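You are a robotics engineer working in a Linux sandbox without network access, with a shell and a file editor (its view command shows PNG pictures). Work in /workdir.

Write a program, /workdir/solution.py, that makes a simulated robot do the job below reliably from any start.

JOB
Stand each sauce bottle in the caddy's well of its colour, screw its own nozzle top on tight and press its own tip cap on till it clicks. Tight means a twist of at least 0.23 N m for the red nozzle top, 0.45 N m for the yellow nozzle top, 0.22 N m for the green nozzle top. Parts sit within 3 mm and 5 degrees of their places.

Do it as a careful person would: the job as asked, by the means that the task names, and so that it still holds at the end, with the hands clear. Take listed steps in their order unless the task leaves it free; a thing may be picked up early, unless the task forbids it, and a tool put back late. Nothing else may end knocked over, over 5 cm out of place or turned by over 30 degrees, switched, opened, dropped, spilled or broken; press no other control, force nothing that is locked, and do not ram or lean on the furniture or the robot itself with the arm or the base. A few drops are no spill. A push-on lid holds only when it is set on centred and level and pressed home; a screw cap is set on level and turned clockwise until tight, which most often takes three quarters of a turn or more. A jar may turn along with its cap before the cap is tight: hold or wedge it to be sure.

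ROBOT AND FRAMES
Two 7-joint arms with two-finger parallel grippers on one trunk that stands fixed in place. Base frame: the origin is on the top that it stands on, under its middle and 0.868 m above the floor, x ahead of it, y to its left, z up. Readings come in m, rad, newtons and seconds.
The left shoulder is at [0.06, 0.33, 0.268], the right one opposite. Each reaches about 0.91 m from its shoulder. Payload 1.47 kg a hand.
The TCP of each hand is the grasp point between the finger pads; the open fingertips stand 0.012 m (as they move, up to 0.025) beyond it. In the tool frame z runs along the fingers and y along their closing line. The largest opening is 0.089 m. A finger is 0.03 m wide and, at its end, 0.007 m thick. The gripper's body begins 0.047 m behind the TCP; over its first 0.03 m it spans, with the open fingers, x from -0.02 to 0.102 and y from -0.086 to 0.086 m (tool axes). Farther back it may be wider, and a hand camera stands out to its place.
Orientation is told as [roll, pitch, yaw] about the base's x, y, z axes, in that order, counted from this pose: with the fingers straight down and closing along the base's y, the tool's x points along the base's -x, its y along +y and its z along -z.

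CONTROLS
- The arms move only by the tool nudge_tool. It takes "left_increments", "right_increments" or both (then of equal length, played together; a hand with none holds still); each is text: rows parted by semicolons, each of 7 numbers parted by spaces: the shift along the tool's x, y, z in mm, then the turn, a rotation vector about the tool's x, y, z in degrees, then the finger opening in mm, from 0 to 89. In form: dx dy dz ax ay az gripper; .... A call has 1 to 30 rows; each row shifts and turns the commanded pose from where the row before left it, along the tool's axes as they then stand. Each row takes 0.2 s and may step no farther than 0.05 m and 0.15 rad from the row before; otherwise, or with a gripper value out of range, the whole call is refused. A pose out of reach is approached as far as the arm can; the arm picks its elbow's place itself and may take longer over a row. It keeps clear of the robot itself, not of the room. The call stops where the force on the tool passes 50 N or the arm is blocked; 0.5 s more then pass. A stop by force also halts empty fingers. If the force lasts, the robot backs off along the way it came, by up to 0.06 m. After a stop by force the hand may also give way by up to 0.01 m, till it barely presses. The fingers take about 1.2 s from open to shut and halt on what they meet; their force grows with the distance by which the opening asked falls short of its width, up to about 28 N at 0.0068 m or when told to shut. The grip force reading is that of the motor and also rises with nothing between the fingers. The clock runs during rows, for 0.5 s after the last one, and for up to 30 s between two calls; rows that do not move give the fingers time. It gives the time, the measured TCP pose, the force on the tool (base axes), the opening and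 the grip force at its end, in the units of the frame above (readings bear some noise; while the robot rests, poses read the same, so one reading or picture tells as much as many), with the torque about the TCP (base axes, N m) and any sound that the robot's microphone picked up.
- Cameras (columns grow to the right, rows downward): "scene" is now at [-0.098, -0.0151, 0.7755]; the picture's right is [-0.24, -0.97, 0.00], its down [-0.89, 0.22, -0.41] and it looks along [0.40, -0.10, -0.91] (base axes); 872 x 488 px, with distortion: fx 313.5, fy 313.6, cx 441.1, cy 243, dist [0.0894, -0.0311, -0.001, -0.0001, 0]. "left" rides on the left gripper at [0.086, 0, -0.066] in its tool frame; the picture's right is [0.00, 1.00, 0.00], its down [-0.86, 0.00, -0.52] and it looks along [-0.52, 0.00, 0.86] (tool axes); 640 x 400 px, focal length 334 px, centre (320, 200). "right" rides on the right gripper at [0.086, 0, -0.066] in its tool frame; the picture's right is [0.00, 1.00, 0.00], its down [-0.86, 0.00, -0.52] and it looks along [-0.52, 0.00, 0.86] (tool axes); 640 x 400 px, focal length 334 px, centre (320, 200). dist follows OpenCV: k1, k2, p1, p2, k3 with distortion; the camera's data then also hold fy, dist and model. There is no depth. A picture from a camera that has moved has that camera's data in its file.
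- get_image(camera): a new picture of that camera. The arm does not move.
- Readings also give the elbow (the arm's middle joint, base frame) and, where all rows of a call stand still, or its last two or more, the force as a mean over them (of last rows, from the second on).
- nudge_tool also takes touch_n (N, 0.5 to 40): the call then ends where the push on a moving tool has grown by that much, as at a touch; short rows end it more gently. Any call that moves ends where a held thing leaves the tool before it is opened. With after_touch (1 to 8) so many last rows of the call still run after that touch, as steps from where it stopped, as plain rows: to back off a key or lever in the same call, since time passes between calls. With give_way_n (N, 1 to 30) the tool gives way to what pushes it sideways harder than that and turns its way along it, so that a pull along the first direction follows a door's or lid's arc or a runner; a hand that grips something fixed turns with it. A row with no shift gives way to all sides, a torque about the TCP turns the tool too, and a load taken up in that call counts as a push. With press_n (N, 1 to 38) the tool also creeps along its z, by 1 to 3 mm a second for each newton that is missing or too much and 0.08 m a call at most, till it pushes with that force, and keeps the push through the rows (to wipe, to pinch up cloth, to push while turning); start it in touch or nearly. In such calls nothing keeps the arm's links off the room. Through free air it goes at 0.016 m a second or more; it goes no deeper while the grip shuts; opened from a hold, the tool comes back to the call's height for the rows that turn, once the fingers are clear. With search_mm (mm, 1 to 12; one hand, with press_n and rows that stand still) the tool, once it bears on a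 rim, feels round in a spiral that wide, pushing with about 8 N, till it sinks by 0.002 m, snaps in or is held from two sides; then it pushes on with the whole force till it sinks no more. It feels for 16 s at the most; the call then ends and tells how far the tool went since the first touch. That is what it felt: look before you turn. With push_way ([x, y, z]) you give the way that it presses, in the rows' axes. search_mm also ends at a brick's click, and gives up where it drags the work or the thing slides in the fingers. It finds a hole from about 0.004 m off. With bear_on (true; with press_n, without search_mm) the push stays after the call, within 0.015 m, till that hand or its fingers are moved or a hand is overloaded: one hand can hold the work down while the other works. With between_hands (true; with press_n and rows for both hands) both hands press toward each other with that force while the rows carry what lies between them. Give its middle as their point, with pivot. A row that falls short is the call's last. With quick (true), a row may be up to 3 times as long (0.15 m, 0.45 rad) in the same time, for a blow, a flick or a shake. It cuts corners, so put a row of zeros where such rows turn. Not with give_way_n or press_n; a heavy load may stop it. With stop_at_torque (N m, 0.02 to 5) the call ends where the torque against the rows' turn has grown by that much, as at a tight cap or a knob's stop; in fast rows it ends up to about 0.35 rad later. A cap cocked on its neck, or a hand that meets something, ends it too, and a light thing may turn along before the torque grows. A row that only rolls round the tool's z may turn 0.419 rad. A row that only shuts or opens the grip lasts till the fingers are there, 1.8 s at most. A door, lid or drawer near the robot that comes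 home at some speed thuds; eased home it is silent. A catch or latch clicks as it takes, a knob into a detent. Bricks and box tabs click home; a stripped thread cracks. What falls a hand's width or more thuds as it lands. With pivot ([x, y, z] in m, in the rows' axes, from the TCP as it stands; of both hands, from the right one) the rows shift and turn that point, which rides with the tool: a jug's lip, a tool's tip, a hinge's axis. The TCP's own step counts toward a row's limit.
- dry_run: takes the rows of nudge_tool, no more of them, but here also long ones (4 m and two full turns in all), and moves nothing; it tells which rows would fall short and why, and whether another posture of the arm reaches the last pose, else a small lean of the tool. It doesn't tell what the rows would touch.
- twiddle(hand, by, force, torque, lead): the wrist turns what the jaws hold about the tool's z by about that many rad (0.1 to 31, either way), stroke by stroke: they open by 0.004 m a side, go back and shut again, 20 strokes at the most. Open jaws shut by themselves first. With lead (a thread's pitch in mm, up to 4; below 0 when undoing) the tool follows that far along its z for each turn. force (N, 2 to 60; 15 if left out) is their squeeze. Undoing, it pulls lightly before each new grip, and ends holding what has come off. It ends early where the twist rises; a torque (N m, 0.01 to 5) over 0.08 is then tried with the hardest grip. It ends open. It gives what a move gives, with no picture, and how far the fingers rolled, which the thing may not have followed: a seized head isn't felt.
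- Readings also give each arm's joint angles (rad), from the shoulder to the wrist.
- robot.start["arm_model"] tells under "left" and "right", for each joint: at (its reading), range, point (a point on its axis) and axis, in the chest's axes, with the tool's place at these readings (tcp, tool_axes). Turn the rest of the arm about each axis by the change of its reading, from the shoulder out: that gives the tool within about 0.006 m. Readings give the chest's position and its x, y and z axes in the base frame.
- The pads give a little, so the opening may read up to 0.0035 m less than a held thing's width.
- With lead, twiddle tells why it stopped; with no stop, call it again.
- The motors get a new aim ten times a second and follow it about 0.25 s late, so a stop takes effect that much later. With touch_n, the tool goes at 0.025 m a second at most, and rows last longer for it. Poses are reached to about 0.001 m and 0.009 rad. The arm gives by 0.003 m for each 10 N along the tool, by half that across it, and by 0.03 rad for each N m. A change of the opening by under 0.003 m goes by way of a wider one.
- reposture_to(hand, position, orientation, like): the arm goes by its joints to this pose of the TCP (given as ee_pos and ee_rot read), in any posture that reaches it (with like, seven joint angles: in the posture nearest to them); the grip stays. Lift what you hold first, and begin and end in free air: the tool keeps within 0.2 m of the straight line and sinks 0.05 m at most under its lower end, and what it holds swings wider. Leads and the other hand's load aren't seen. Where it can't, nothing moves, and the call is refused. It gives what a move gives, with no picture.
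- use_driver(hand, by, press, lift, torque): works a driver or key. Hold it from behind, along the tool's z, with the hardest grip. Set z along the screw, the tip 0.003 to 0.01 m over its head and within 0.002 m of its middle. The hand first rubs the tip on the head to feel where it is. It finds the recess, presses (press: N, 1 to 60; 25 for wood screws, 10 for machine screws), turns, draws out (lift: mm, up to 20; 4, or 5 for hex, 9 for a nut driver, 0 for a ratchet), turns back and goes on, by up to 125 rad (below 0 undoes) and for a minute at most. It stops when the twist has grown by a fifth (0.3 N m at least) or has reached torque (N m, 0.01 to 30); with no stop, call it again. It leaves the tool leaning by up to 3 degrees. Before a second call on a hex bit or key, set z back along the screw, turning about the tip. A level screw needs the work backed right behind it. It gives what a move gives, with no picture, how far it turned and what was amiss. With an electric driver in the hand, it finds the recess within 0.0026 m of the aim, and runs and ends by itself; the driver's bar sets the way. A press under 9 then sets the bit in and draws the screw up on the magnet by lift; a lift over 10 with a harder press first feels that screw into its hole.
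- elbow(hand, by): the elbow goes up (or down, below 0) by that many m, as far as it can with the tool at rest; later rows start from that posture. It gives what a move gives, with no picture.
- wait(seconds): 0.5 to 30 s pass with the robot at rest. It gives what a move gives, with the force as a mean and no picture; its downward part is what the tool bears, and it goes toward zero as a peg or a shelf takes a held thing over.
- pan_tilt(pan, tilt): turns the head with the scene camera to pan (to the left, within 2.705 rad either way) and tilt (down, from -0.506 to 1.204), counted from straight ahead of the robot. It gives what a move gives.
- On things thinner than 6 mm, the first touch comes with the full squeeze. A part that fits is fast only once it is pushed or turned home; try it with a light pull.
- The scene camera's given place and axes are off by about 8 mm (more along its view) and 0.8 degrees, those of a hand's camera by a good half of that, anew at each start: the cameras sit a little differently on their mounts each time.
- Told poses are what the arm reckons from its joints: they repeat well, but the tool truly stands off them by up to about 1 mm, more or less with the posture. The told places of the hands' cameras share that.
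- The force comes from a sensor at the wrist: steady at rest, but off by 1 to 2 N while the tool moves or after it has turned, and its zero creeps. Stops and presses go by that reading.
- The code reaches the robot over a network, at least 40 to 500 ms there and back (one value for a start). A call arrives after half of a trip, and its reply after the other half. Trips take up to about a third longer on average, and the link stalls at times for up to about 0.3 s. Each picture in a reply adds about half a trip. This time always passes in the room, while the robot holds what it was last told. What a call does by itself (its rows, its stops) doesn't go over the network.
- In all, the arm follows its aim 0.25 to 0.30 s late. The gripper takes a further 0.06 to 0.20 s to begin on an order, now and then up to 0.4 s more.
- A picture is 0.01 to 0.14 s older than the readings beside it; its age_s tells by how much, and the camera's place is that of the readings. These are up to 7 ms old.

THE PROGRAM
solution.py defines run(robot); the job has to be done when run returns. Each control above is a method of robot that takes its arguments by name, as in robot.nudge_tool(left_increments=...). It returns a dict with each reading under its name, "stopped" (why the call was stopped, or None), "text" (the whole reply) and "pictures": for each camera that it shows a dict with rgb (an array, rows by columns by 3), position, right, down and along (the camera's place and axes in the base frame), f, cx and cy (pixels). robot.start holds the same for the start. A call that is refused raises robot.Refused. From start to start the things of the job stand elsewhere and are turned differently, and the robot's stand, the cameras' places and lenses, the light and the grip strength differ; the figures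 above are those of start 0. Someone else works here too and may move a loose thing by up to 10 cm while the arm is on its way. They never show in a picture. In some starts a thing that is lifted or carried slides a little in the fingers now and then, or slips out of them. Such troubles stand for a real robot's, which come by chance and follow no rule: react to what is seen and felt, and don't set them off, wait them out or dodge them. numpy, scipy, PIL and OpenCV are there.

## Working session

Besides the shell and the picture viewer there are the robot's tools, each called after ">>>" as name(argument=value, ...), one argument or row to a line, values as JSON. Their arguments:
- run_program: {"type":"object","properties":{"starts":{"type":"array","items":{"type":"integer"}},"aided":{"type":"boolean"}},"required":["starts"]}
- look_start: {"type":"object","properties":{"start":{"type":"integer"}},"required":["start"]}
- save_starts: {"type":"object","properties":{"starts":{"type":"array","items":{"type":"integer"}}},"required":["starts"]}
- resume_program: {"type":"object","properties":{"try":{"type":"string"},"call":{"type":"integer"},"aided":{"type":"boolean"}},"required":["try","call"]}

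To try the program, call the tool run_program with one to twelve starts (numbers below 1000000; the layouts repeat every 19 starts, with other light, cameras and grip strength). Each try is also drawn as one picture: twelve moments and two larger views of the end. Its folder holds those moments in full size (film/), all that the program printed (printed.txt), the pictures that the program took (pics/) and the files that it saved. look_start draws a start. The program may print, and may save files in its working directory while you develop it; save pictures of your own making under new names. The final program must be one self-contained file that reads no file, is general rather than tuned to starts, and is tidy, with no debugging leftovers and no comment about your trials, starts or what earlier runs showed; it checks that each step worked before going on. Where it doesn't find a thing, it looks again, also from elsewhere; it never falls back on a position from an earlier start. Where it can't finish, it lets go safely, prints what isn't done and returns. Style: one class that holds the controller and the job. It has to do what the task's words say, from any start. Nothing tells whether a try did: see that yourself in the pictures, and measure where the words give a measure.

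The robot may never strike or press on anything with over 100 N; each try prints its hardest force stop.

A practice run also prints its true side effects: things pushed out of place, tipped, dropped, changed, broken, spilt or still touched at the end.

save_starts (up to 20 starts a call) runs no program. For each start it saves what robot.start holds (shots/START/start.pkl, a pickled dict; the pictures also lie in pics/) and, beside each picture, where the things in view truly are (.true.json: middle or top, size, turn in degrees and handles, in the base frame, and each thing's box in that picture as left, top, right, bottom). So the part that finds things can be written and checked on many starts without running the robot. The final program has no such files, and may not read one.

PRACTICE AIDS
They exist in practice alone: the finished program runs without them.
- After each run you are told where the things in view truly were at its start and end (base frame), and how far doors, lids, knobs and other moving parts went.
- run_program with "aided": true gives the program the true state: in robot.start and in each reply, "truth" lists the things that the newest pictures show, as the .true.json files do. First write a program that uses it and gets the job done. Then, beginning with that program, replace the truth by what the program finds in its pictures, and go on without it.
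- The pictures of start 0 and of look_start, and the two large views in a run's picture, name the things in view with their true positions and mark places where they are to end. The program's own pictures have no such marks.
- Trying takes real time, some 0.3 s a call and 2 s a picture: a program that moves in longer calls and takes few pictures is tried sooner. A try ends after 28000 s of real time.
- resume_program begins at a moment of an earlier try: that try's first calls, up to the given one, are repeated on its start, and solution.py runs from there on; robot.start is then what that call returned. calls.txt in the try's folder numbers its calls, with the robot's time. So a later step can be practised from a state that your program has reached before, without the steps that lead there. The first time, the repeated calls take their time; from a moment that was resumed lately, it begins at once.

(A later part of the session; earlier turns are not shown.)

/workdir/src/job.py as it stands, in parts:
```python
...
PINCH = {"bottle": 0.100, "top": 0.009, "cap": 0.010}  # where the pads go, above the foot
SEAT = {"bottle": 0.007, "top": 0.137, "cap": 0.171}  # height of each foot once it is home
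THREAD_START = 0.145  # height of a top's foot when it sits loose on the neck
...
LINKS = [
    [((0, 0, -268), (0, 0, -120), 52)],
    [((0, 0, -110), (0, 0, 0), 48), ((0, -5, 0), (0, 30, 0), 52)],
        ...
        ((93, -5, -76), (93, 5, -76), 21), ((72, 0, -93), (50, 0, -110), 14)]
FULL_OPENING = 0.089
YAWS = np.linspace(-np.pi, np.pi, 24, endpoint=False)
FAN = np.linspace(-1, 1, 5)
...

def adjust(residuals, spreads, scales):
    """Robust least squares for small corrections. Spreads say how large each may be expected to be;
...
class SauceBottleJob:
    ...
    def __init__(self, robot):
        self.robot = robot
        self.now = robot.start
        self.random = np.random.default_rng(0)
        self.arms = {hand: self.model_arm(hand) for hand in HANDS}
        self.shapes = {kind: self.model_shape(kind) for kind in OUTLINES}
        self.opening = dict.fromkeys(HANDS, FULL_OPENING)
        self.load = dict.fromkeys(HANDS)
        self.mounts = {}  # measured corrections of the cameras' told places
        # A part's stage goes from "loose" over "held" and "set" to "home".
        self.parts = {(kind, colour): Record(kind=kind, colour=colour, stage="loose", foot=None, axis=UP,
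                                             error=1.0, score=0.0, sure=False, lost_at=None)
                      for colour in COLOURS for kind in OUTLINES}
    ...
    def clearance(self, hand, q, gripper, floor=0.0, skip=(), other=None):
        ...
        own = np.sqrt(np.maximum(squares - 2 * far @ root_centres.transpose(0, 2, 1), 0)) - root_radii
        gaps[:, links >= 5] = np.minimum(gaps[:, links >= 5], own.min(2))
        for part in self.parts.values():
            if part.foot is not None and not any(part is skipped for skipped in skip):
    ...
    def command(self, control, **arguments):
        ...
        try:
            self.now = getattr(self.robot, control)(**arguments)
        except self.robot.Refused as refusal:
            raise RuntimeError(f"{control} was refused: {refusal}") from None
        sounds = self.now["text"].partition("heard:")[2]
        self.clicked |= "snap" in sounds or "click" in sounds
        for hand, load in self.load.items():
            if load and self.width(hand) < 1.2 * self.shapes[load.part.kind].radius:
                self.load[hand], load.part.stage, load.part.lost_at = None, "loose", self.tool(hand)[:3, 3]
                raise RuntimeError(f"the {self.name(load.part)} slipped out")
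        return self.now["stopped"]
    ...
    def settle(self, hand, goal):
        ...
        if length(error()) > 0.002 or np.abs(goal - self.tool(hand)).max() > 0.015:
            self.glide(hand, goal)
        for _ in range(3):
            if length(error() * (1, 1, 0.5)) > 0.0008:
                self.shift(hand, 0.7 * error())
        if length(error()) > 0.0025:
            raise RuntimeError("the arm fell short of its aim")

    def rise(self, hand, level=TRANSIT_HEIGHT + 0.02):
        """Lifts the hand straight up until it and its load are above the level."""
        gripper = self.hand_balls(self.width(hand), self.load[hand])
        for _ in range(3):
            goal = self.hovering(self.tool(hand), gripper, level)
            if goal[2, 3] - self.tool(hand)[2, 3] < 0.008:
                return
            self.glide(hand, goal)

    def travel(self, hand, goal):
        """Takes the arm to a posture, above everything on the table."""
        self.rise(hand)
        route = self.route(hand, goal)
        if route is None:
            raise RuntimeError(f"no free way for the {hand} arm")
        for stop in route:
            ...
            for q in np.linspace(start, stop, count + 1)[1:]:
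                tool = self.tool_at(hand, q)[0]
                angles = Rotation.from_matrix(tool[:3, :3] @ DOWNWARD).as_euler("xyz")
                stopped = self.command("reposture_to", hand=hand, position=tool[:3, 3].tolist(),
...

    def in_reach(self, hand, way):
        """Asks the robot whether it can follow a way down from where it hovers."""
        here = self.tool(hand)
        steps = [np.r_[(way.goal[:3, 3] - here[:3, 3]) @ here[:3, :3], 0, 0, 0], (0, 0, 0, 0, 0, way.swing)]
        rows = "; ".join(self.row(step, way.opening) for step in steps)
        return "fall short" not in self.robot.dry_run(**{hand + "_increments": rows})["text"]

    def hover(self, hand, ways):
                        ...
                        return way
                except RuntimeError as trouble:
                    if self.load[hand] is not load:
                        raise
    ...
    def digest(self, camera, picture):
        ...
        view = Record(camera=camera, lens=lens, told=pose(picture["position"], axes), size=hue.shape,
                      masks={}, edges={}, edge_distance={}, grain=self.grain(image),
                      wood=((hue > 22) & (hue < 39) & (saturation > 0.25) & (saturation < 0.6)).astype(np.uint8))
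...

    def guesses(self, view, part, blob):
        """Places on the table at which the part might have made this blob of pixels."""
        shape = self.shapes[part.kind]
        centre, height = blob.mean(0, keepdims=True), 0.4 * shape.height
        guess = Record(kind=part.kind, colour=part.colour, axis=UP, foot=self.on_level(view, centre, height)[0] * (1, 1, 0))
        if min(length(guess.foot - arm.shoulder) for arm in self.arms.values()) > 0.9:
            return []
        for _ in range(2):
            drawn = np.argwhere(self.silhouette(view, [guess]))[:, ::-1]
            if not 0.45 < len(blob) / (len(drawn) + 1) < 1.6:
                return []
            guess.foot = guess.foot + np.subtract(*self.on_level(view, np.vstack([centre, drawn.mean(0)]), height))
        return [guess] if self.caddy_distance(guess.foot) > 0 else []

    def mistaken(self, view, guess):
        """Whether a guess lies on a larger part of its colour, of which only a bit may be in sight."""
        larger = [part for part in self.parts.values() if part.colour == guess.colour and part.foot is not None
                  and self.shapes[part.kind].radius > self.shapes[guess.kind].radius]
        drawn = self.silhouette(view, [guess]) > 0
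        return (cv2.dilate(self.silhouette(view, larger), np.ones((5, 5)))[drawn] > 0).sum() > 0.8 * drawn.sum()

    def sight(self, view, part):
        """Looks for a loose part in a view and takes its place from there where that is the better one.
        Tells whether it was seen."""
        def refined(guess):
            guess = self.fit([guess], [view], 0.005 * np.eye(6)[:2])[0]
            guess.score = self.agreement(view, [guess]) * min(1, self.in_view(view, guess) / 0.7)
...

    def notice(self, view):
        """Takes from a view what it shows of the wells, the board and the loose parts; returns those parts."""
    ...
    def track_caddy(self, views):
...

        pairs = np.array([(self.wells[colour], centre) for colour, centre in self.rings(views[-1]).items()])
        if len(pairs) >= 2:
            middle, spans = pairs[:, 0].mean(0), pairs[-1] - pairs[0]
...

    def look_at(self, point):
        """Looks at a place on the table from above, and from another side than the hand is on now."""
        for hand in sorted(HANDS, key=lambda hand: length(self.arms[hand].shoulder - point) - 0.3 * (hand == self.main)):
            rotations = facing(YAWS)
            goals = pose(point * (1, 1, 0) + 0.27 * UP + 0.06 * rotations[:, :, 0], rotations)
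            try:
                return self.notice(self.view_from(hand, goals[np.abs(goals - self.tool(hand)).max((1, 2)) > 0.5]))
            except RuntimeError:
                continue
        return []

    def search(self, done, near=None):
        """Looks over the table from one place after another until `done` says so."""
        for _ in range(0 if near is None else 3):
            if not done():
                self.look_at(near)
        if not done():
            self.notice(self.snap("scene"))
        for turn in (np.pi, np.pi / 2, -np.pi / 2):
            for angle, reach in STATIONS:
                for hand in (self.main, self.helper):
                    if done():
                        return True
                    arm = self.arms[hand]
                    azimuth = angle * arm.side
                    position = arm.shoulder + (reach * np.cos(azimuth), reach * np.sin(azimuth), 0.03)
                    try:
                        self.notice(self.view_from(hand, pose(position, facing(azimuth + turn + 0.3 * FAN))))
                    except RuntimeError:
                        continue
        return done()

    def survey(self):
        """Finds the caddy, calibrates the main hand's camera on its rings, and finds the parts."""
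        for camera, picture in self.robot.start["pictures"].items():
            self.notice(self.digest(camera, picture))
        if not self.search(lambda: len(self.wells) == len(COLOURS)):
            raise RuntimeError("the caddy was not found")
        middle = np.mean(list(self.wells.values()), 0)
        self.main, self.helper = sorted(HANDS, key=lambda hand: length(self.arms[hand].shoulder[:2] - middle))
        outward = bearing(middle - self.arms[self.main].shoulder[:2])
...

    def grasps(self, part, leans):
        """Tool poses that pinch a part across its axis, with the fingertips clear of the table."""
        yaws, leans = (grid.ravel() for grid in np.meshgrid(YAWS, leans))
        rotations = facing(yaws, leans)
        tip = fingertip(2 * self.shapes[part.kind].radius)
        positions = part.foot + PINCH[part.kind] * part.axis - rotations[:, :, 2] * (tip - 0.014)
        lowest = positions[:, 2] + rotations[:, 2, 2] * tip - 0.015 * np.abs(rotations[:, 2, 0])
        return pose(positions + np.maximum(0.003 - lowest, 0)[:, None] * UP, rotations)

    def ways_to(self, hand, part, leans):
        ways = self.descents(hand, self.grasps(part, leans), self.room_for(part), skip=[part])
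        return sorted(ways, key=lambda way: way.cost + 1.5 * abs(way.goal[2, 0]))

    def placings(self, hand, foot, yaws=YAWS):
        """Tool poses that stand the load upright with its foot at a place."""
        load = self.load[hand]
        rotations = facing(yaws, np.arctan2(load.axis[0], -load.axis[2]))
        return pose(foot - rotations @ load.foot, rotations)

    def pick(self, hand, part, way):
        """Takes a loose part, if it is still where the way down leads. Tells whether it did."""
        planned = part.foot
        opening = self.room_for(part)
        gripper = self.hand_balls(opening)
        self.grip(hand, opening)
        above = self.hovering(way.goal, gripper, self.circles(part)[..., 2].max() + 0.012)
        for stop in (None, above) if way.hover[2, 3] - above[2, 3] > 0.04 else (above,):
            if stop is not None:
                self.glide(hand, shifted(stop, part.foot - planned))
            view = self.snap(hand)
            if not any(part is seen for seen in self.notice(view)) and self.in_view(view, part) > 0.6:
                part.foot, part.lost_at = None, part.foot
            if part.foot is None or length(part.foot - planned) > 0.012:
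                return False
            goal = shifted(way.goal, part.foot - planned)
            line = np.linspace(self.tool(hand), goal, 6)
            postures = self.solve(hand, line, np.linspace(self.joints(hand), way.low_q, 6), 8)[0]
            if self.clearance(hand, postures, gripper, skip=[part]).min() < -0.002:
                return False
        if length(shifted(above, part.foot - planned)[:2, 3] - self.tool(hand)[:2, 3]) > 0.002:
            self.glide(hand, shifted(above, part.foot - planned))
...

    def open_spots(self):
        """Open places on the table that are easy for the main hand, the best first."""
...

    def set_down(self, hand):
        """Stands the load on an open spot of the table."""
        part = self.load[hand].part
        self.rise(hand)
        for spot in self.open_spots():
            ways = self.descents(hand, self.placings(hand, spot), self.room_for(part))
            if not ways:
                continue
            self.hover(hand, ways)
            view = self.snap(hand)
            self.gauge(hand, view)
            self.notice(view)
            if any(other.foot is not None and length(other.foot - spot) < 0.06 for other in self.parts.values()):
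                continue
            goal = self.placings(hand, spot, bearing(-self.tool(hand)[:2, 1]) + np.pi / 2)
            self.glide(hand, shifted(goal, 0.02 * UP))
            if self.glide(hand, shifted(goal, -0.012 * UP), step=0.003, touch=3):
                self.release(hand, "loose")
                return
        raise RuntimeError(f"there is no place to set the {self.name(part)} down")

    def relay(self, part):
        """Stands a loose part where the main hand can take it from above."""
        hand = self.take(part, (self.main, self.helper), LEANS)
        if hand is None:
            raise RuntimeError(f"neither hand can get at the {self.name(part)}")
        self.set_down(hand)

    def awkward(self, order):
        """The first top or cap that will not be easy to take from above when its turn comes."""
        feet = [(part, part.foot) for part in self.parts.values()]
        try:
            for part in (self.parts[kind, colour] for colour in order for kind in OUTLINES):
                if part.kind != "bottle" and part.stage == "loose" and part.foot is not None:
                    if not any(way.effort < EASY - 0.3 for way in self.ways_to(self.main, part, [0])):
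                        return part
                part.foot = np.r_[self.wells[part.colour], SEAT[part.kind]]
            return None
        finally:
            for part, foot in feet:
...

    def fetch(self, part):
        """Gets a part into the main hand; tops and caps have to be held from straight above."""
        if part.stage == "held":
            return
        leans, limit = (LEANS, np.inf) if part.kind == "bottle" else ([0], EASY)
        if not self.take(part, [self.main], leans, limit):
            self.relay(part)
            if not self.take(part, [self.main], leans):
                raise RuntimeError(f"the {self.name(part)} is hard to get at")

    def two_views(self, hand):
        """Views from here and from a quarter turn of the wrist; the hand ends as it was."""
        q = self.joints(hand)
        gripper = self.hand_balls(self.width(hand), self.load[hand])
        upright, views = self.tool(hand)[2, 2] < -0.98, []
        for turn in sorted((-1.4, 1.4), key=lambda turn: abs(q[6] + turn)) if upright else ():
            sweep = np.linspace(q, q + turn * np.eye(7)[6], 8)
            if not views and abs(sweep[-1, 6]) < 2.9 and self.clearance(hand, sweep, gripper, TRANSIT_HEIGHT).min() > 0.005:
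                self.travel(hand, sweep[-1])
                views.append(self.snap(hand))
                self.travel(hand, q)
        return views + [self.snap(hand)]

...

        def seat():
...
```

```bash
cd /workdir && python3 work/shots.py 019_start20 0.5 3 | grep line_up | head -12; python3 work/shots.py 019_start24 0.5 3 | grep line_up | tail -5 | head -2;  python3 work/shots.py 019_start22 0.5 3 | sed -n 20,26p; grep -A3 "== stand_bottle green" runs/019_start22/out.txt | head -3; python3 -c "
import cv2
im=cv2.imread('runs/019_start22/film.png'); print(im.shape)"
```

```text
91 right runs/019_start20/pics/111_right.png ['stand_bottle', 'line_up', 'two_views', 'snap']
115 right runs/019_start20/pics/140_right.png ['set_top', 'line_up', 'two_views', 'snap']
118 right runs/019_start20/pics/143_right.png ['set_top', 'line_up', 'two_views', 'snap']
188 right runs/019_start20/pics/223_right.png ['press_cap', 'line_up', 'two_views', 'snap']
191 right runs/019_start20/pics/226_right.png ['press_cap', 'line_up', 'two_views', 'snap']
215 right runs/019_start20/pics/252_right.png ['stand_bottle', 'line_up', 'two_views', 'snap']
218 right runs/019_start20/pics/255_right.png ['stand_bottle', 'line_up', 'two_views', 'snap']
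221 right runs/019_start20/pics/259_right.png ['stand_bottle', 'line_up', 'two_views', 'snap']
224 right runs/019_start20/pics/262_right.png ['stand_bottle', 'line_up', 'two_views', 'snap']
227 right runs/019_start20/pics/265_right.png ['stand_bottle', 'line_up', 'two_views', 'snap']
251 right runs/019_start20/pics/291_right.png ['stand_bottle', 'line_up', 'two_views', 'snap']
254 right runs/019_start20/pics/294_right.png ['stand_bottle', 'line_up', 'two_views', 'snap']
399 right runs/019_start24/pics/448_right.png ['stand_bottle', 'line_up', 'two_views', 'snap']
402 right runs/019_start24/pics/451_right.png ['stand_bottle', 'line_up', 'two_views', 'snap']
114 right runs/019_start22/pics/139_right.png ['relay', 'take', 'pick', 'snap']
121 right runs/019_start22/pics/147_right.png ['relay', 'set_down', 'snap']
132 right runs/019_start22/pics/160_right.png ['fetch', 'take', 'pick', 'snap']
141 right runs/019_start22/pics/170_right.png ['search', 'look_at', 'view_from', 'snap']
145 right runs/019_start22/pics/174_right.png ['search', 'look_at', 'view_from', 'snap']
149 right runs/019_start22/pics/179_right.png ['search', 'look_at', 'view_from', 'snap']
151 scene runs/019_start22/pics/181_scene.png ['fetch', 'take', 'search', 'snap']
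== stand_bottle green sauce bottle (call 125, cpu 47)
== take green sauce bottle (call 125, cpu 47)
  126 [222.6|357] r repost dq=0.024 -> [0.4831, -0.2717, 0.2208] [0.002, -0.002, -3.14] F[-0.4, 0.4, 0.1] T[-0.06, -0.06, 0.0] w0.0359 q[0.12, -0.13, 0.01, 2.2, 0.0, 1.07, 0.13] 
(1000, 1280, 3)
```

```bash
cd /workdir && python3 work/mont.py work/m.png 3 0.75 runs/019_start20/pics/252_right.png runs/019_start24/pics/448_right.png runs/019_start22/pics/160_right.png runs/019_start22/pics/170_right.png runs/019_start22/pics/174_right.png runs/019_start22/pics/181_scene.png
```

```text
(no output)
```

View /workdir/work/m.png

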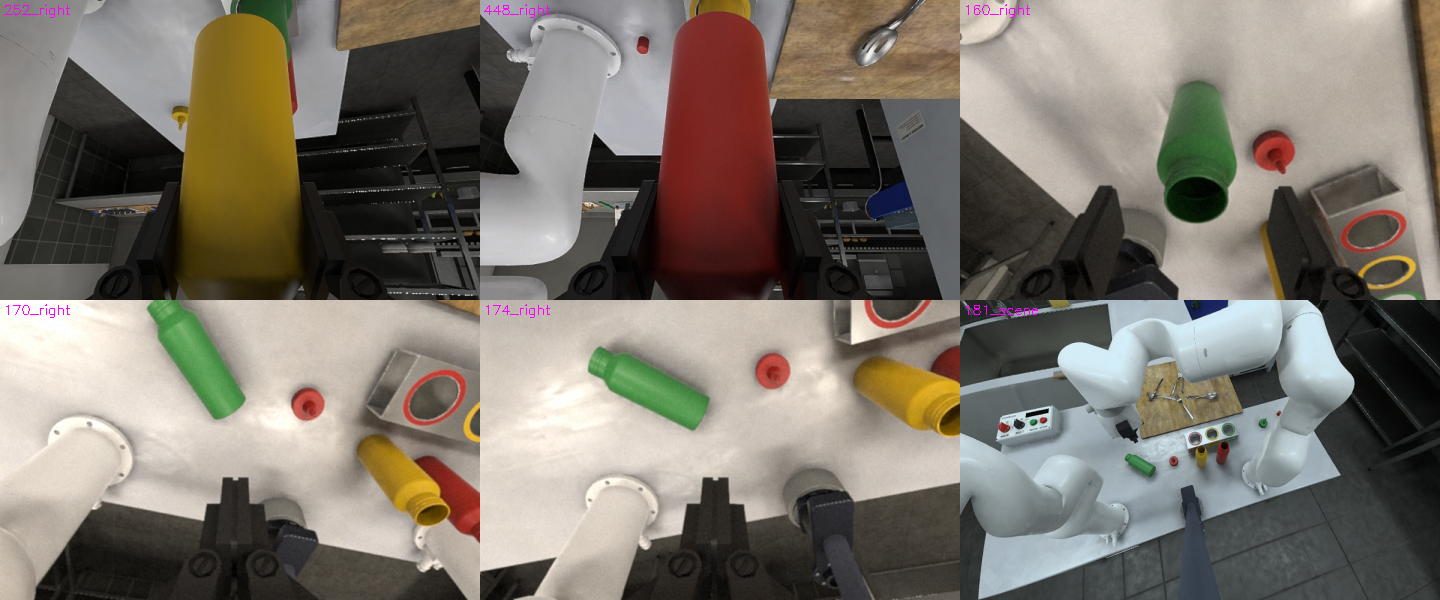

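```bash
cd /workdir && cat > work/moves.py <<'EOF'
import sys,pickle,glob,numpy as np
for d in sys.argv[1:]:
    S=pickle.load(open(d+'/shots.pkl','rb')); last={}; out=[]
    for s in S:
        stage={f"{c} {dict(bottle='sauce bottle',top='nozzle top',cap='tip cap')[k]}":v['stage'] for (k,c),v in s['parts'].items()}
        for n in list(last):
            if stage.get(n)=='held': last.pop(n)
        for n,t in s['truth'].items():
            if (n in stage and stage[n]=='loose') or n=='bottle caddy':
                c=np.array(t['centre'])
                if n in last and np.linalg.norm(c-last[n][1])>0.004: out.append(f"{n} {last[n][0]}->{s['n']} {last[n][1]} -> {c} tilt {t['tilt']}")
                last[n]=(s['n'],c)
    print(d,*out,sep='\n    ')
EOF
python3 work/moves.py runs/01[789]*; cat runs/019_start22/calls.txt | sed -n 135,139p | cut -c1-200; ls runs/019_start22/film
```

```text
runs/017_start6
runs/018_start0
runs/018_start9
runs/019_start20
runs/019_start21
    yellow tip cap 55->58 [ 0.18  -0.267  0.011] -> [ 0.118 -0.211  0.011] tilt 0
runs/019_start22
    green sauce bottle 132->141 [0.179 0.121 0.073] -> [0.249 0.191 0.026] tilt 90
runs/019_start23
    green nozzle top 131->134 [ 0.119 -0.596  0.025] -> [ 0.176 -0.641  0.025] tilt 0
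runs/019_start24
runs/019_start26
runs/019_start27
runs/019_start29
runs/019_start31
    green nozzle top 49->52 [ 0.208 -0.457  0.025] -> [ 0.125 -0.403  0.025] tilt 0
runs/019_start34
    yellow nozzle top 197->200 [ 0.215 -0.549  0.025] -> [ 0.268 -0.474  0.025] tilt 0
135 236.8 s nudge_tool
136 238.8 s nudge_tool
137 241.2 s nudge_tool
138 243.3 s reposture_to
139 243.4 s dry_run
00_0s.png
01_53s.png
02_101s.png
03_191s.png
04_282s.png
05_433s.png
06_626s.png
07_772s.png
08_906s.png
09_1160s.png
10_1430s.png
11_1687s.png
```

```bash
cd /workdir && cp src/job.py work/job_v2.py && python3 - <<'EOF'
p='src/job.py'; s=open(p).read()
def rep(a,b,cnt=1):
    global s
    assert s.count(a)==cnt,(s.count(a),a)
    s=s.replace(a,b)
def sub(start,end,new):
    global s
    a=s.index(start); b=s.index(end,a); s=s[:a]+new+s[b:]
rep('''SEAT = {''','''FALLEN_PINCH = {"bottle": 0.100, "top": 0.018, "cap": 0.012}
FALLEN_TILTS = {"bottle": [np.pi / 2], "top": [np.pi / 2, 2.09], "cap": [np.pi / 2]}  # how each can lie
# The leans of the hand between which a part can be stood up, and the tilt from which it rights itself.
STANDING = {"bottle": (-0.9, 1.4, 0.0), "top": (-0.6, 1.1, 0.5), "cap": (-0.6, 1.1, 0.25)}
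SEAT = {''')
rep('''    [((0, 0, -268), (0, 0, -120), 52)],''','''    [((0, 0, -268), (0, 0, -255), 66), ((0, 0, -230), (0, 0, -120), 56)],''')
rep('''FULL_OPENING = 0.089
''','''SELF_MARGIN = 0.013  # the controller keeps the gripper about this far from its own arm
FULL_OPENING = 0.089
''')
rep('''def adjust(''','''def heading(tool):
    """The yaw of a tool whose closing line is level."""
    return bearing(tool[:2, 1]) - np.pi / 2


def pitch(axis):
    """The lean at which the hand holds an axis, given in the tool frame, upright."""
    return np.arctan2(axis[0], -axis[2])


def adjust(''')
rep('''        gaps[:, links >= 5] = np.minimum(gaps[:, links >= 5], own.min(2))
''','''        margins = np.full(far.shape[1], SELF_MARGIN)
        margins[-len(gripper):] *= gripper[:, 0] < 0.045  # it keeps none for the camera
        gaps[:, links >= 5] = np.minimum(gaps[:, links >= 5], own.min(2) - margins)
''')
rep('''        self.now = robot.start
''','''        self.now = robot.start
        self.failures = (RuntimeError, robot.Refused)
''')
rep('''        self.load = dict.fromkeys(HANDS)
''','''        self.load = dict.fromkeys(HANDS)
        self.perch = {hand: self.joints(hand) for hand in HANDS}  # the posture from which each hand last went down
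''')
rep('''sure=False, lost_at=None)''','''sure=False, lost_at=None, view=None)''')
rep('''        try:
            self.now = getattr(self.robot, control)(**arguments)
        except self.robot.Refused as refusal:
            raise RuntimeError(f"{control} was refused: {refusal}") from None
''','''        self.now = getattr(self.robot, control)(**arguments)
''')
rep('''                self.load[hand], load.part.stage, load.part.lost_at = None, "loose", self.tool(hand)[:3, 3]
''','''                self.load[hand] = None
                self.lose(load.part, self.tool(hand)[:3, 3])
''')
rep('''                return
            self.glide(hand, goal)

    def travel(''','''                return
            self.glide(hand, goal)
        if self.hovering(self.tool(hand), gripper, TRANSIT_HEIGHT)[2, 3] > self.tool(hand)[2, 3]:
            self.reposture(hand, self.perch[hand])

    def reposture(self, hand, goal, splits=3):
        """Goes straight to a posture by the joints; a step that is refused is done in halves."""
        tool = self.tool_at(hand, goal)[0]
        angles = Rotation.from_matrix(tool[:3, :3] @ DOWNWARD).as_euler("xyz")
        try:
            stopped = self.command("reposture_to", hand=hand, position=tool[:3, 3].tolist(),
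                                   orientation=angles.tolist(), like=goal.tolist())
        except self.robot.Refused:
            if not splits:
                raise
            for q in ((self.joints(hand) + goal) / 2, goal):
                self.reposture(hand, q, splits - 1)
        else:
            if stopped:
                raise RuntimeError(stopped)

    def travel(''')
sub('''                tool = self.tool_at(hand, q)[0]
                angles''','''    def in_reach''','''                self.reposture(hand, q)
        self.perch[hand] = goal

''')
rep('''        """Asks the robot whether it can follow a way down from where it hovers."""
        here = self.tool(hand)
        steps = [np.r_[(way.goal[:3, 3] - here[:3, 3]) @ here[:3, :3], 0, 0, 0], (0, 0, 0, 0, 0, way.swing)]
        rows = "; ".join(self.row(step, way.opening) for step in steps)
''','''        """Asks the robot whether it can follow a way down from where it hovers, and back."""
        here = self.tool(hand)
        down, turn = np.r_[(way.goal[:3, 3] - here[:3, 3]) @ here[:3, :3], 0, 0, 0], way.swing * np.eye(6)[5]
        rows = "; ".join(self.row(step, way.opening) for step in (down, turn, -turn, -down))
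''')
rep('''                except RuntimeError as trouble:
                    if self.load[hand] is not load:''','''                except self.failures as trouble:
                    if self.load[hand] is not load:''')
rep('''masks={}, edges={}, edge_distance={}, grain=''','''masks={}, edges={}, edge_distance={}, brightness=value, grain=''')
sub('    def guesses(','    def mistaken(','''    def guesses(self, view, part, blob):
        """The likeliest ways for the part to rest on the table and make this blob. Once lost, it may have fallen."""
        shape, pixels = self.shapes[part.kind], np.argwhere(blob)[:, ::-1]
        centre, guesses = pixels.mean(0, keepdims=True), []
        tilts = [] if part.lost_at is None else FALLEN_TILTS[part.kind]
        for axis in [UP] + [facing(yaw, tilt) @ -UP for tilt in tilts for yaw in YAWS[::2]]:
            middle = 0.4 * shape.height * axis
            height = middle[2] - (shape.outline @ (-length(axis[:2]), axis[2])).min()
            guess = Record(kind=part.kind, colour=part.colour, axis=axis, foot=self.on_level(view, centre, height)[0] - middle)
            if min(length(guess.foot - arm.shoulder) for arm in self.arms.values()) > 0.9:
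                break
            for _ in range(2):
                drawn = np.argwhere(self.silhouette(view, [guess]))[:, ::-1]
                if not 0.45 < len(pixels) / (len(drawn) + 1) < 1.6:
                    break
                guess.foot = guess.foot + np.subtract(*self.on_level(view, np.vstack([centre, drawn.mean(0)]), height))
            else:
                if self.caddy_distance(guess.foot + middle) > 0:
                    guesses.append(guess)
        return sorted(guesses, key=lambda guess: -self.overlap(view, guess, blob))[:4]

    def overlap(self, view, part, blob):
        drawn = self.silhouette(view, [part]) > 0
        return (drawn & blob).sum() / (drawn | blob).sum()

''')
sub('    def sight(','    def notice(','''    def refine(self, view, guess):
        """Fits a part that rests on the table to a view, and scores the result."""
        turn = 0.15 * UP * (abs(guess.axis[2]) < 0.9)
        middle = guess.axis * self.shapes[guess.kind].height / 2
        guess = self.fit([guess], [view], np.vstack([0.005 * np.eye(6)[:2], np.r_[np.cross(middle, turn), turn]]))[0]
        guess.score = self.agreement(view, [guess]) * min(1, self.in_view(view, guess) / 0.7)
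        guess.score *= not self.mistaken(view, guess)
        return guess

    def hollow(self, view, cap):
        """Whether the upper end of a standing cap shows its hole."""
        upper = cap.foot * (1, 1, 0) + self.shapes["cap"].height * UP
        pixels = self.project(view, upper + np.multiply.outer((0.002, 0.0068), facing(YAWS)[:, :, 0]))[0]
        inner, outer = map_coordinates(view.brightness, [pixels[..., 1], pixels[..., 0]], order=1).mean(1)
        return inner < 0.75 * outer

    def sight(self, view, part):
        """Looks for a loose part in a view and takes its place from there where that is the better one.
        Tells whether it was seen."""
        seen = []
        if part.foot is not None and self.in_view(view, part) > 0.3:
            seen = [guess for guess in [self.refine(view, part)] if guess.score > 0.5]
        if not seen or seen[0].score < 0.75 or (part.lost_at is not None and not part.sure):
            _, labels, sizes, _ = cv2.connectedComponentsWithStats(view.masks[part.colour])
            for label in 1 + np.flatnonzero(sizes[1:, cv2.CC_STAT_AREA] > 20):
                for guess in self.guesses(view, part, labels == label):
                    guess = self.refine(view, guess)
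                    guess.score = min(guess.score, self.overlap(view, guess, labels == label) + 0.15)
                    if guess.score > 0.8 and (part.foot is None or length(guess.foot - part.foot) < 0.2
                                              or (not part.sure and guess.score > part.score)):
                        seen.append(guess)
        if not seen:
            return False
        found = max(seen, key=lambda guess: guess.score + (0.3 * self.agreement(part.view, [guess]) if part.view else 0))
        error = self.uncertainty(view, found.foot) / found.score ** 2
        if part.kind == "cap" and part.lost_at is not None:  # its outline does not tell one end from the other
            way_up = part.axis
            if abs(found.axis[2]) > 0.9 and length(found.foot - view.told[:3, 3]) < 0.4:
                way_up = -UP if self.hollow(view, found) else UP
            if found.axis @ way_up < -0.3:
                found.foot, found.axis = found.foot + self.shapes["cap"].height * found.axis, -found.axis
        part.sure = (part.foot is not None and length(found.foot - part.foot) < 2 * (error + part.error)
                     and found.axis @ part.axis > 0.97)
        if not part.sure or error < 1.3 * part.error:
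            part.foot, part.axis, part.error, part.score, part.view = found.foot, found.axis, error, found.score, view
        return True

    @staticmethod
    def lose(part, place):
        part.stage, part.foot, part.lost_at, part.sure, part.view = "loose", None, place, False, None

''')
rep('''        pairs = np.array([(self.wells[colour], centre) for colour, centre in self.rings(views[-1]).items()])
''','''        pairs = np.array([(self.wells[colour], centre) for colour, centre in max(map(self.rings, views), key=len).items()])
''')
sub('    def look_at(','    def survey(','''    def look_at(self, point):
        """Looks at a place on the table from above, with the hand turned another way than it is now."""
        for hand in sorted(HANDS, key=lambda hand: length(self.arms[hand].shoulder - point) - 0.3 * (hand == self.main)):
            rotations = facing(heading(self.tool(hand)) + self.random.uniform(1.3, 2 * np.pi - 1.3, 8))
            try:
                self.notice(self.view_from(hand, pose(point * (1, 1, 0) + 0.25 * UP + 0.06 * rotations[:, :, 0], rotations)))
                return
            except self.failures:
                continue

    def search(self, done):
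        """Looks over the table from one place after another until `done` says so."""
        if not done():
            self.notice(self.snap("scene"))
        for turn in (np.pi, np.pi / 2, -np.pi / 2):
            for angle, reach in STATIONS:
                for hand in (self.main, self.helper):
                    if done():
                        return True
                    arm = self.arms[hand]
                    azimuth = angle * arm.side
                    position = arm.shoulder + (reach * np.cos(azimuth), reach * np.sin(azimuth), 0.03)
                    try:
                        self.notice(self.view_from(hand, pose(position, facing(azimuth + turn + 0.3 * FAN))))
                    except self.failures:
                        continue
        return done()

    def find(self, part):
        """Looks for a loose part until two views agree on it: first where it was, then all over the table."""
        for attempt in range(8):
            if part.sure:
                return
            if part.foot is None and (part.lost_at is None or attempt >= 3):
                if not self.search(lambda: part.foot is not None):
                    break
            self.look_at(part.lost_at if part.foot is None else part.foot)
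            if attempt % 3 == 2 and part.foot is not None and not part.sure:
                self.lose(part, part.foot)
        if not part.sure:
            raise LookupError(f"the {self.name(part)} was not found")

''')
sub('    def grasps(','    def open_spots(','''    def grasps(self, part, leans):
        """Tool poses that pinch a part across its axis, with the fingertips clear of the table."""
        yaws = YAWS if abs(part.axis[2]) > 0.9 else bearing(part.axis) + np.array([0, np.pi])
        rotations = facing(*(grid.ravel() for grid in np.meshgrid(yaws, leans)))
        tip = fingertip(2 * self.shapes[part.kind].radius)
        pinch = (PINCH if part.axis[2] > 0.9 else FALLEN_PINCH)[part.kind]
        positions = part.foot + pinch * part.axis - rotations[:, :, 2] * (tip - 0.014)
        lowest = positions[:, 2] + rotations[:, 2, 2] * tip - 0.015 * np.abs(rotations[:, 2, 0])
        return pose(positions + np.maximum(0.003 - lowest, 0)[:, None] * UP, rotations)

    @staticmethod
    def standable(kind, lean):
        low, high, tilt = STANDING[kind]
        return low - tilt <= lean <= high + tilt

    @staticmethod
    def mountable(kind, lean):
        """Whether a part that is upright at this lean of the hand can be put in its place from that grasp."""
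        return STANDING[kind][0] <= lean <= STANDING[kind][1] if kind == "bottle" else abs(lean) < 0.1

    def ways_to(self, hand, part, to_mount):
        """Ways to a grasp of a part, the best first; if it is to be mounted, only grasps that allow that."""
        def lean(goal):
            return pitch(part.axis @ goal[:3, :3])

        goals = [goal for goal in self.grasps(part, LEANS) if not to_mount or self.mountable(part.kind, lean(goal))]
        ways = self.descents(hand, np.array(goals), self.room_for(part), skip=[part]) if goals else []
        return sorted(ways, key=lambda way: way.cost + 1.5 * abs(lean(way.goal))
                      + 5 * (not self.standable(part.kind, lean(way.goal))))

    def placings(self, hand, foot, yaws=YAWS):
        """Tool poses that stand the load upright with its foot at a place."""
        load = self.load[hand]
        rotations = facing(yaws, pitch(load.axis))
        return pose(foot - rotations @ load.foot, rotations)

    def restings(self, hand, spot, yaws=YAWS):
        """Tool poses that put the load on the table: upright if the grasp allows that, or else on its side."""
        load = self.load[hand]
        kind, lean = load.part.kind, pitch(load.axis)
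        if not self.standable(kind, lean):
            lean -= np.sign(lean) * np.pi / 2
        lean = np.clip(lean, *STANDING[kind][:2])
        points = self.circles(Record(kind=kind, foot=load.foot, axis=load.axis)).reshape(-1, 3)
        gripper, upward = self.hand_balls(self.width(hand)), facing(0, lean)[2]
        lowest = min((points @ upward).min(), (gripper[:, :3] @ upward - gripper[:, 3]).min() - 0.001)
        rotations = facing(yaws, lean)
        return pose((spot - rotations @ points.mean(0)) * (1, 1, 0) - lowest * UP, rotations)

    def pick(self, hand, part, way):
        """Takes a loose part, if it is still where the way down leads. Tells whether it did."""
        planned, axis = part.foot, part.axis
        opening = self.room_for(part)
        gripper = self.hand_balls(opening)
        self.grip(hand, opening)
        above = self.hovering(way.goal, gripper, self.circles(part)[..., 2].max() + 0.012)
        for stop in (None, above) if way.hover[2, 3] - above[2, 3] > 0.04 else (above,):
            if stop is not None:
                self.glide(hand, shifted(stop, part.foot - planned))
            view = self.snap(hand)
            if not any(part is seen for seen in self.notice(view)) and self.in_view(view, part) > 0.6:
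                self.lose(part, part.foot)
            if part.foot is None or length(part.foot - planned) > 0.012 or part.axis @ axis < 0.99:
                return False
            goal = shifted(way.goal, part.foot - planned)
            line = np.linspace(self.tool(hand), goal, 6)
            postures = self.solve(hand, line, np.linspace(self.joints(hand), way.low_q, 6), 8)[0]
            if self.clearance(hand, postures, gripper, skip=[part]).min() < -0.002:
                return False
        if length(shifted(above, part.foot - planned)[:2, 3] - self.tool(hand)[:2, 3]) > 0.002:
            self.glide(hand, shifted(above, part.foot - planned))
        blocked = self.glide(hand, goal, step=0.005, touch=4) and self.tool(hand)[2, 3] > goal[2, 3] + 0.004
        if not blocked:
            self.settle(hand, goal)
            self.grip(hand, 0)
        if blocked or not -0.005 < self.width(hand) - 2 * self.shapes[part.kind].radius < 0.003:
            self.grip(hand, opening)
            self.lose(part, part.foot)
            return False
        tool = self.tool(hand)
        self.load[hand] = Record(part=part, foot=(part.foot - tool[:3, 3]) @ tool[:3, :3] * (1, 0, 1),
                                 axis=part.axis @ tool[:3, :3] * (1, 0, 1))
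        part.stage, part.foot = "held", None
        self.rise(hand)
        return True

    def take(self, part, hands, to_mount, limit=np.inf):
        """Picks a loose part up with the first of the hands that has a way to it; returns that hand or None."""
        for _ in range(6):
            self.find(part)
            for hand in hands:
                self.park(HANDS[hand == "left"])
                self.rise(hand)
                try:
                    way = self.hover(hand, [way for way in self.ways_to(hand, part, to_mount) if way.effort < limit])
                    break
                except self.failures:
                    continue
            else:
                return None
            if self.pick(hand, part, way):
                return hand
        raise RuntimeError(f"the {self.name(part)} could not be picked up")

    def release(self, hand, stage):
        """Lets go of the load where it is and lifts the hand off it."""
        load, tool = self.load[hand], self.tool(hand)
        part, foot, axis = load.part, moved(tool, load.foot[None])[0], tool[:3, :3] @ load.axis
        self.load[hand] = None
        if stage != "loose":
            part.stage, part.foot, part.axis, part.error = stage, foot, UP, 0.001
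        elif axis[2] > 0.995 and foot[2] < 0.004:
            part.stage, part.foot, part.axis, part.error, part.view = stage, foot * (1, 1, 0), UP, 0.003, None
        else:
            self.lose(part, foot)
            part.axis = axis
        self.grip(hand, self.room_for(part))
        self.rise(hand, 0.21)

''')
sub('    def set_down(','    def awkward(','''    def set_down(self, hand):
        """Puts the load on an open spot of the table."""
        part = self.load[hand].part
        self.rise(hand)
        for spot in self.open_spots():
            ways = self.descents(hand, self.restings(hand, spot), self.room_for(part))
            if not ways:
                continue
            self.hover(hand, ways)
            view = self.snap(hand)
            self.gauge(hand, view)
            self.notice(view)
            if any(other.foot is not None and length(other.foot - spot) < 0.06 for other in self.parts.values()):
                continue
            goal = self.restings(hand, spot, heading(self.tool(hand)))
            self.glide(hand, shifted(goal, 0.02 * UP))
            if self.glide(hand, shifted(goal, -0.012 * UP), step=0.003, touch=3):
                self.release(hand, "loose")
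                return
        raise RuntimeError(f"there is no place to set the {self.name(part)} down")

    def unload(self):
        for hand in HANDS:
            if self.load[hand]:
                self.set_down(hand)

    def relay(self, part):
        """Puts a loose part where the main hand can take it from above; if it is hemmed in, a neighbour instead."""
        self.unload()
        self.find(part)
        near = [other for other in self.parts.values()
                if other.stage == "loose" and other.foot is not None and length(other.foot - part.foot) < 0.2]
        for other in sorted(near, key=lambda other: length(other.foot - part.foot)):
            hand = self.take(other, (self.main, self.helper), False)
            if hand:
                return self.set_down(hand)
        raise RuntimeError(f"neither hand can get at the {self.name(part)}")

''')
rep("self.ways_to(self.main, part, [0])","self.ways_to(self.main, part, True)")
sub('    def fetch(','    def contact_side(','''    def fetch(self, part):
        """Gets a part into the main hand, in a grasp from which it can be mounted."""
        load = self.load[self.main]
        if load and load.part is part and self.mountable(part.kind, pitch(load.axis)):
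            return
        self.unload()
        for attempt in range(5):
            if self.take(part, [self.main], True, np.inf if attempt or part.kind == "bottle" else EASY):
                return
            self.relay(part)
        raise RuntimeError(f"the {self.name(part)} is hard to get at")

    def two_views(self, hand, place):
        """Two views from over a place: with the hand pointing down and turned aside, then from where it is now."""
        q, here, views = self.joints(hand), self.tool(hand), []
        turns = (-1.4, 1.4) if here[2, 2] < -0.98 else (-1.4, -0.7, 0, 0.7, 1.4)
        try:
            views.append(self.view_from(hand, pose(np.r_[place[:2], here[2, 3]], facing(heading(here) + np.array(turns)))))
        except self.failures:
            if not self.load[hand]:
                raise
        self.travel(hand, q)
        return views + [self.snap(hand)]

    def line_up(self, part, height, swing=0.0):
        """Brings the held part over its place, measures both, and returns the tool pose
        that puts its foot there at the given height."""
        hand, colour = self.main, part.colour

        def seat():
            stack = self.stack(colour)
            return np.r_[stack[-1].foot[:2] if stack else self.wells[colour], height]

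        for _ in range(4):
            self.rise(hand)
            level = 0.2 if part.kind == "bottle" else 0.22
            way = self.hover(hand, self.descents(hand, self.placings(hand, seat()), self.room_for(part), level,
                                                 self.stack(colour), swing=swing))
            views = self.two_views(hand, seat())
            self.gauge(hand, views[-1])
            if not self.mountable(part.kind, pitch(self.load[hand].axis)):
                raise RuntimeError(f"the {self.name(part)} has turned in the fingers")
            self.measure(colour, views)
            goal = self.placings(hand, seat(), heading(way.goal))
            if length(goal[:2, 3] - way.goal[:2, 3]) < 0.01 and goal[:3, 2] @ way.goal[:3, 2] > 0.99:
                return goal
        raise RuntimeError(f"the {self.name(part)} could not be lined up")

''')
sub('    def contact_side(','    def stand_bottle(','''    def feel(self, hand):
        """Presses the load lightly on what it has touched. Returns the level direction from its axis
        to that spot, or None if the load has slid past it."""
        def wrench():
            self.command("wait", seconds=0.5)
            return np.array([self.now[hand + "_force"], self.now[hand + "_ft_torque"]])

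        unloaded = wrench()
        self.shift(hand, -0.003 * UP)
        force, torque = wrench() - unloaded
        if force[2] < 1.5:
            return None
        torque -= np.cross(self.tool(hand)[:3, :3] @ self.load[hand].foot, force)
        self.shift(hand, 0.004 * UP)
        return np.cross(UP, torque) / max(length(torque[:2]), 1e-6)

    def insert(self, goal, depth):
        """Lowers the load through the last `depth` to a touch. If it lands on a rim instead, it is tried again
        a little to the side: away from the rim of a well, toward that of a neck or spout. Tells whether it went in."""
        hand = self.main
        aside = -0.002 if self.load[hand].part.kind == "bottle" else 0.0013
        self.settle(hand, shifted(goal, (depth + 0.012) * UP))
        for _ in range(6):
            self.shift(hand, (goal[2, 3] - 0.004 - self.tool(hand)[2, 3]) * UP, step=0.002, touch=3)
            landed = self.tool(hand)[:3, 3] - goal[:3, 3]
            if landed[2] < 0.5 * depth:
                return True
            side = self.feel(hand)
            if side is not None:
                self.settle(hand, shifted(goal, landed + aside * side + 0.005 * UP))
        return False

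''')
sub('    def clear_hands(','def run(robot)','''    def clear_hands(self):
        """Puts down what is carried, opens the hands and takes them out of the way."""
        self.unload()
        for hand in (self.main, self.helper):
            if self.opening[hand] == 0:
                self.grip(hand, min(self.width(hand) + 0.02, FULL_OPENING))
            self.park(hand)

    def persist(self, step, *arguments, tries=6):
        """Tries a step until it works, every other time with cleared hands; tells whether it did."""
        for attempt in range(tries):
            try:
                if attempt and attempt % 2 == 0:
                    self.clear_hands()
                step(*arguments)
                return True
            except (LookupError, *self.failures) as trouble:
                print(f"Trouble: {trouble}.")
                if isinstance(trouble, LookupError):
                    break
        return False

    def assemble(self, colour):
        for kind, step in (("bottle", self.stand_bottle), ("top", self.screw_top), ("cap", self.press_cap)):
            part = self.parts[kind, colour]
            if part.stage != "home" and not self.persist(step, part):
                self.persist(self.clear_hands, tries=2)
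                return

    def run(self):
        if self.persist(self.survey, tries=3):
            helper = self.arms[self.helper].shoulder[:2]
            order = sorted(COLOURS, key=lambda colour: -length(self.wells[colour] - helper))
            for _ in range(6):
                part = self.awkward(order)
                if part is None or not self.persist(self.relay, part, tries=2):
                    break
            for colour in 2 * order:
                self.assemble(colour)
        self.persist(self.clear_hands, tries=2)
        undone = [self.name(part) for part in self.parts.values() if part.stage != "home"]
        print("Not done: " + ", ".join(undone) + "." if undone else "All done.")


''')
open(p,'w').write(s)

p='work/dev.py'; s=open(p).read()
s=s.replace("SauceBottleJob.contact_side","SauceBottleJob.feel")
s=s.replace("parts={a:dict(vars(b)) for a,b in j.parts.items()}","parts={a:dict(vars(b),view=None) for a,b in j.parts.items()}")
s=s.replace("""e{1000*p.error:.1f} "+""","""e{1000*p.error:.1f} "+(f"tilt{np.degrees(np.arccos(p.axis[2].clip(-1,1))):.0f}/{_TR.get(j.name(p),{}).get('tilt')} az{np.degrees(bearing(p.axis)):.0f} " if p.lost_at is not None else '')+""")
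open(p,'w').write(s)
p='work/mock.py'; s=open(p).read(); s=s.replace("Record(start=st)","Record(start=st,Refused=KeyError)"); open(p,'w').write(s)
p='work/shots.py'; s=open(p).read(); s=s.replace("Record(start=pickle.load(open('shots/0/start.pkl','rb')))","Record(Refused=KeyError,start=pickle.load(open('shots/0/start.pkl','rb')))"); open(p,'w').write(s)
EOF
cat > work/t12.py <<'EOF'
import sys; sys.path.insert(0,'work')
from mock import *
np.set_printoptions(precision=2,suppress=True,linewidth=200)
def parked(j,h):
    arm=j.arms[h]; az=1.1*arm.side
    goal=pose(arm.shoulder+(0.4*np.cos(az),0.4*np.sin(az),0.08),facing(az+np.pi)); setq(j,h,j.solve(h,goal[None],np.array([[az*arm.axes[0,2],-0.2,0,2.1,0,1.2,0]]),30)[0][0])
if __name__=='__main__':
  for s in range(19):
    j=make(s); [parked(j,h) for h in HANDS]; out=[]
    for p in j.parts.values():
        if p.foot is None: continue
        r=length(p.foot[:2]-j.arms['right'].shoulder[:2])
        if r>0.2 and p.foot[1]<0: continue
        w=j.ways_to('right',p,False)
        if not w or w[0].effort>2.8:
            wl=j.ways_to('left',p,False)
            f=lambda w: f"{len(w)}:e{w[0].effort:.1f} l{np.arcsin(w[0].goal[2,0]):.1f} q6={w[0].q[5]:.1f}" if w else '-'
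            out.append(f"{p.colour[0]}{p.kind[0]} r{r:.2f} R {f(w)} L {f(wl)}")
    print(s,' | '.join(out),flush=True)
EOF
time python3 work/t12.py
```

```text
0 
1 gt r0.12 R 71:e3.4 l-0.6 q6=1.7 L -
2 yt r0.14 R 54:e3.7 l0.4 q6=1.6 L - | yc r0.14 R 83:e3.4 l0.4 q6=1.8 L 10:e2.9 l-0.6 q6=0.6
3 
4 gt r0.13 R 42:e4.1 l0.6 q6=2.0 L -
5 rc r0.11 R 16:e5.6 l0.6 q6=2.0 L - | yc r0.16 R 36:e3.3 l0.4 q6=1.9 L -
6 
7 
8 gt r0.12 R 12:e4.3 l0.6 q6=2.0 L -
9 yt r0.12 R 8:e5.7 l0.6 q6=1.8 L -
10 gc r0.15 R 18:e4.9 l0.4 q6=1.9 L 8:e2.3 l-0.2 q6=1.7
11 
12 yt r0.11 R 12:e5.1 l-0.6 q6=1.8 L -
13 
14 
15 rc r0.11 R 10:e4.3 l0.8 q6=1.9 L -
16 gt r0.11 R 36:e3.4 l-0.6 q6=1.8 L -
17 
18 
real	4m3.152s
user	3m59.133s
sys	0m2.313s
```

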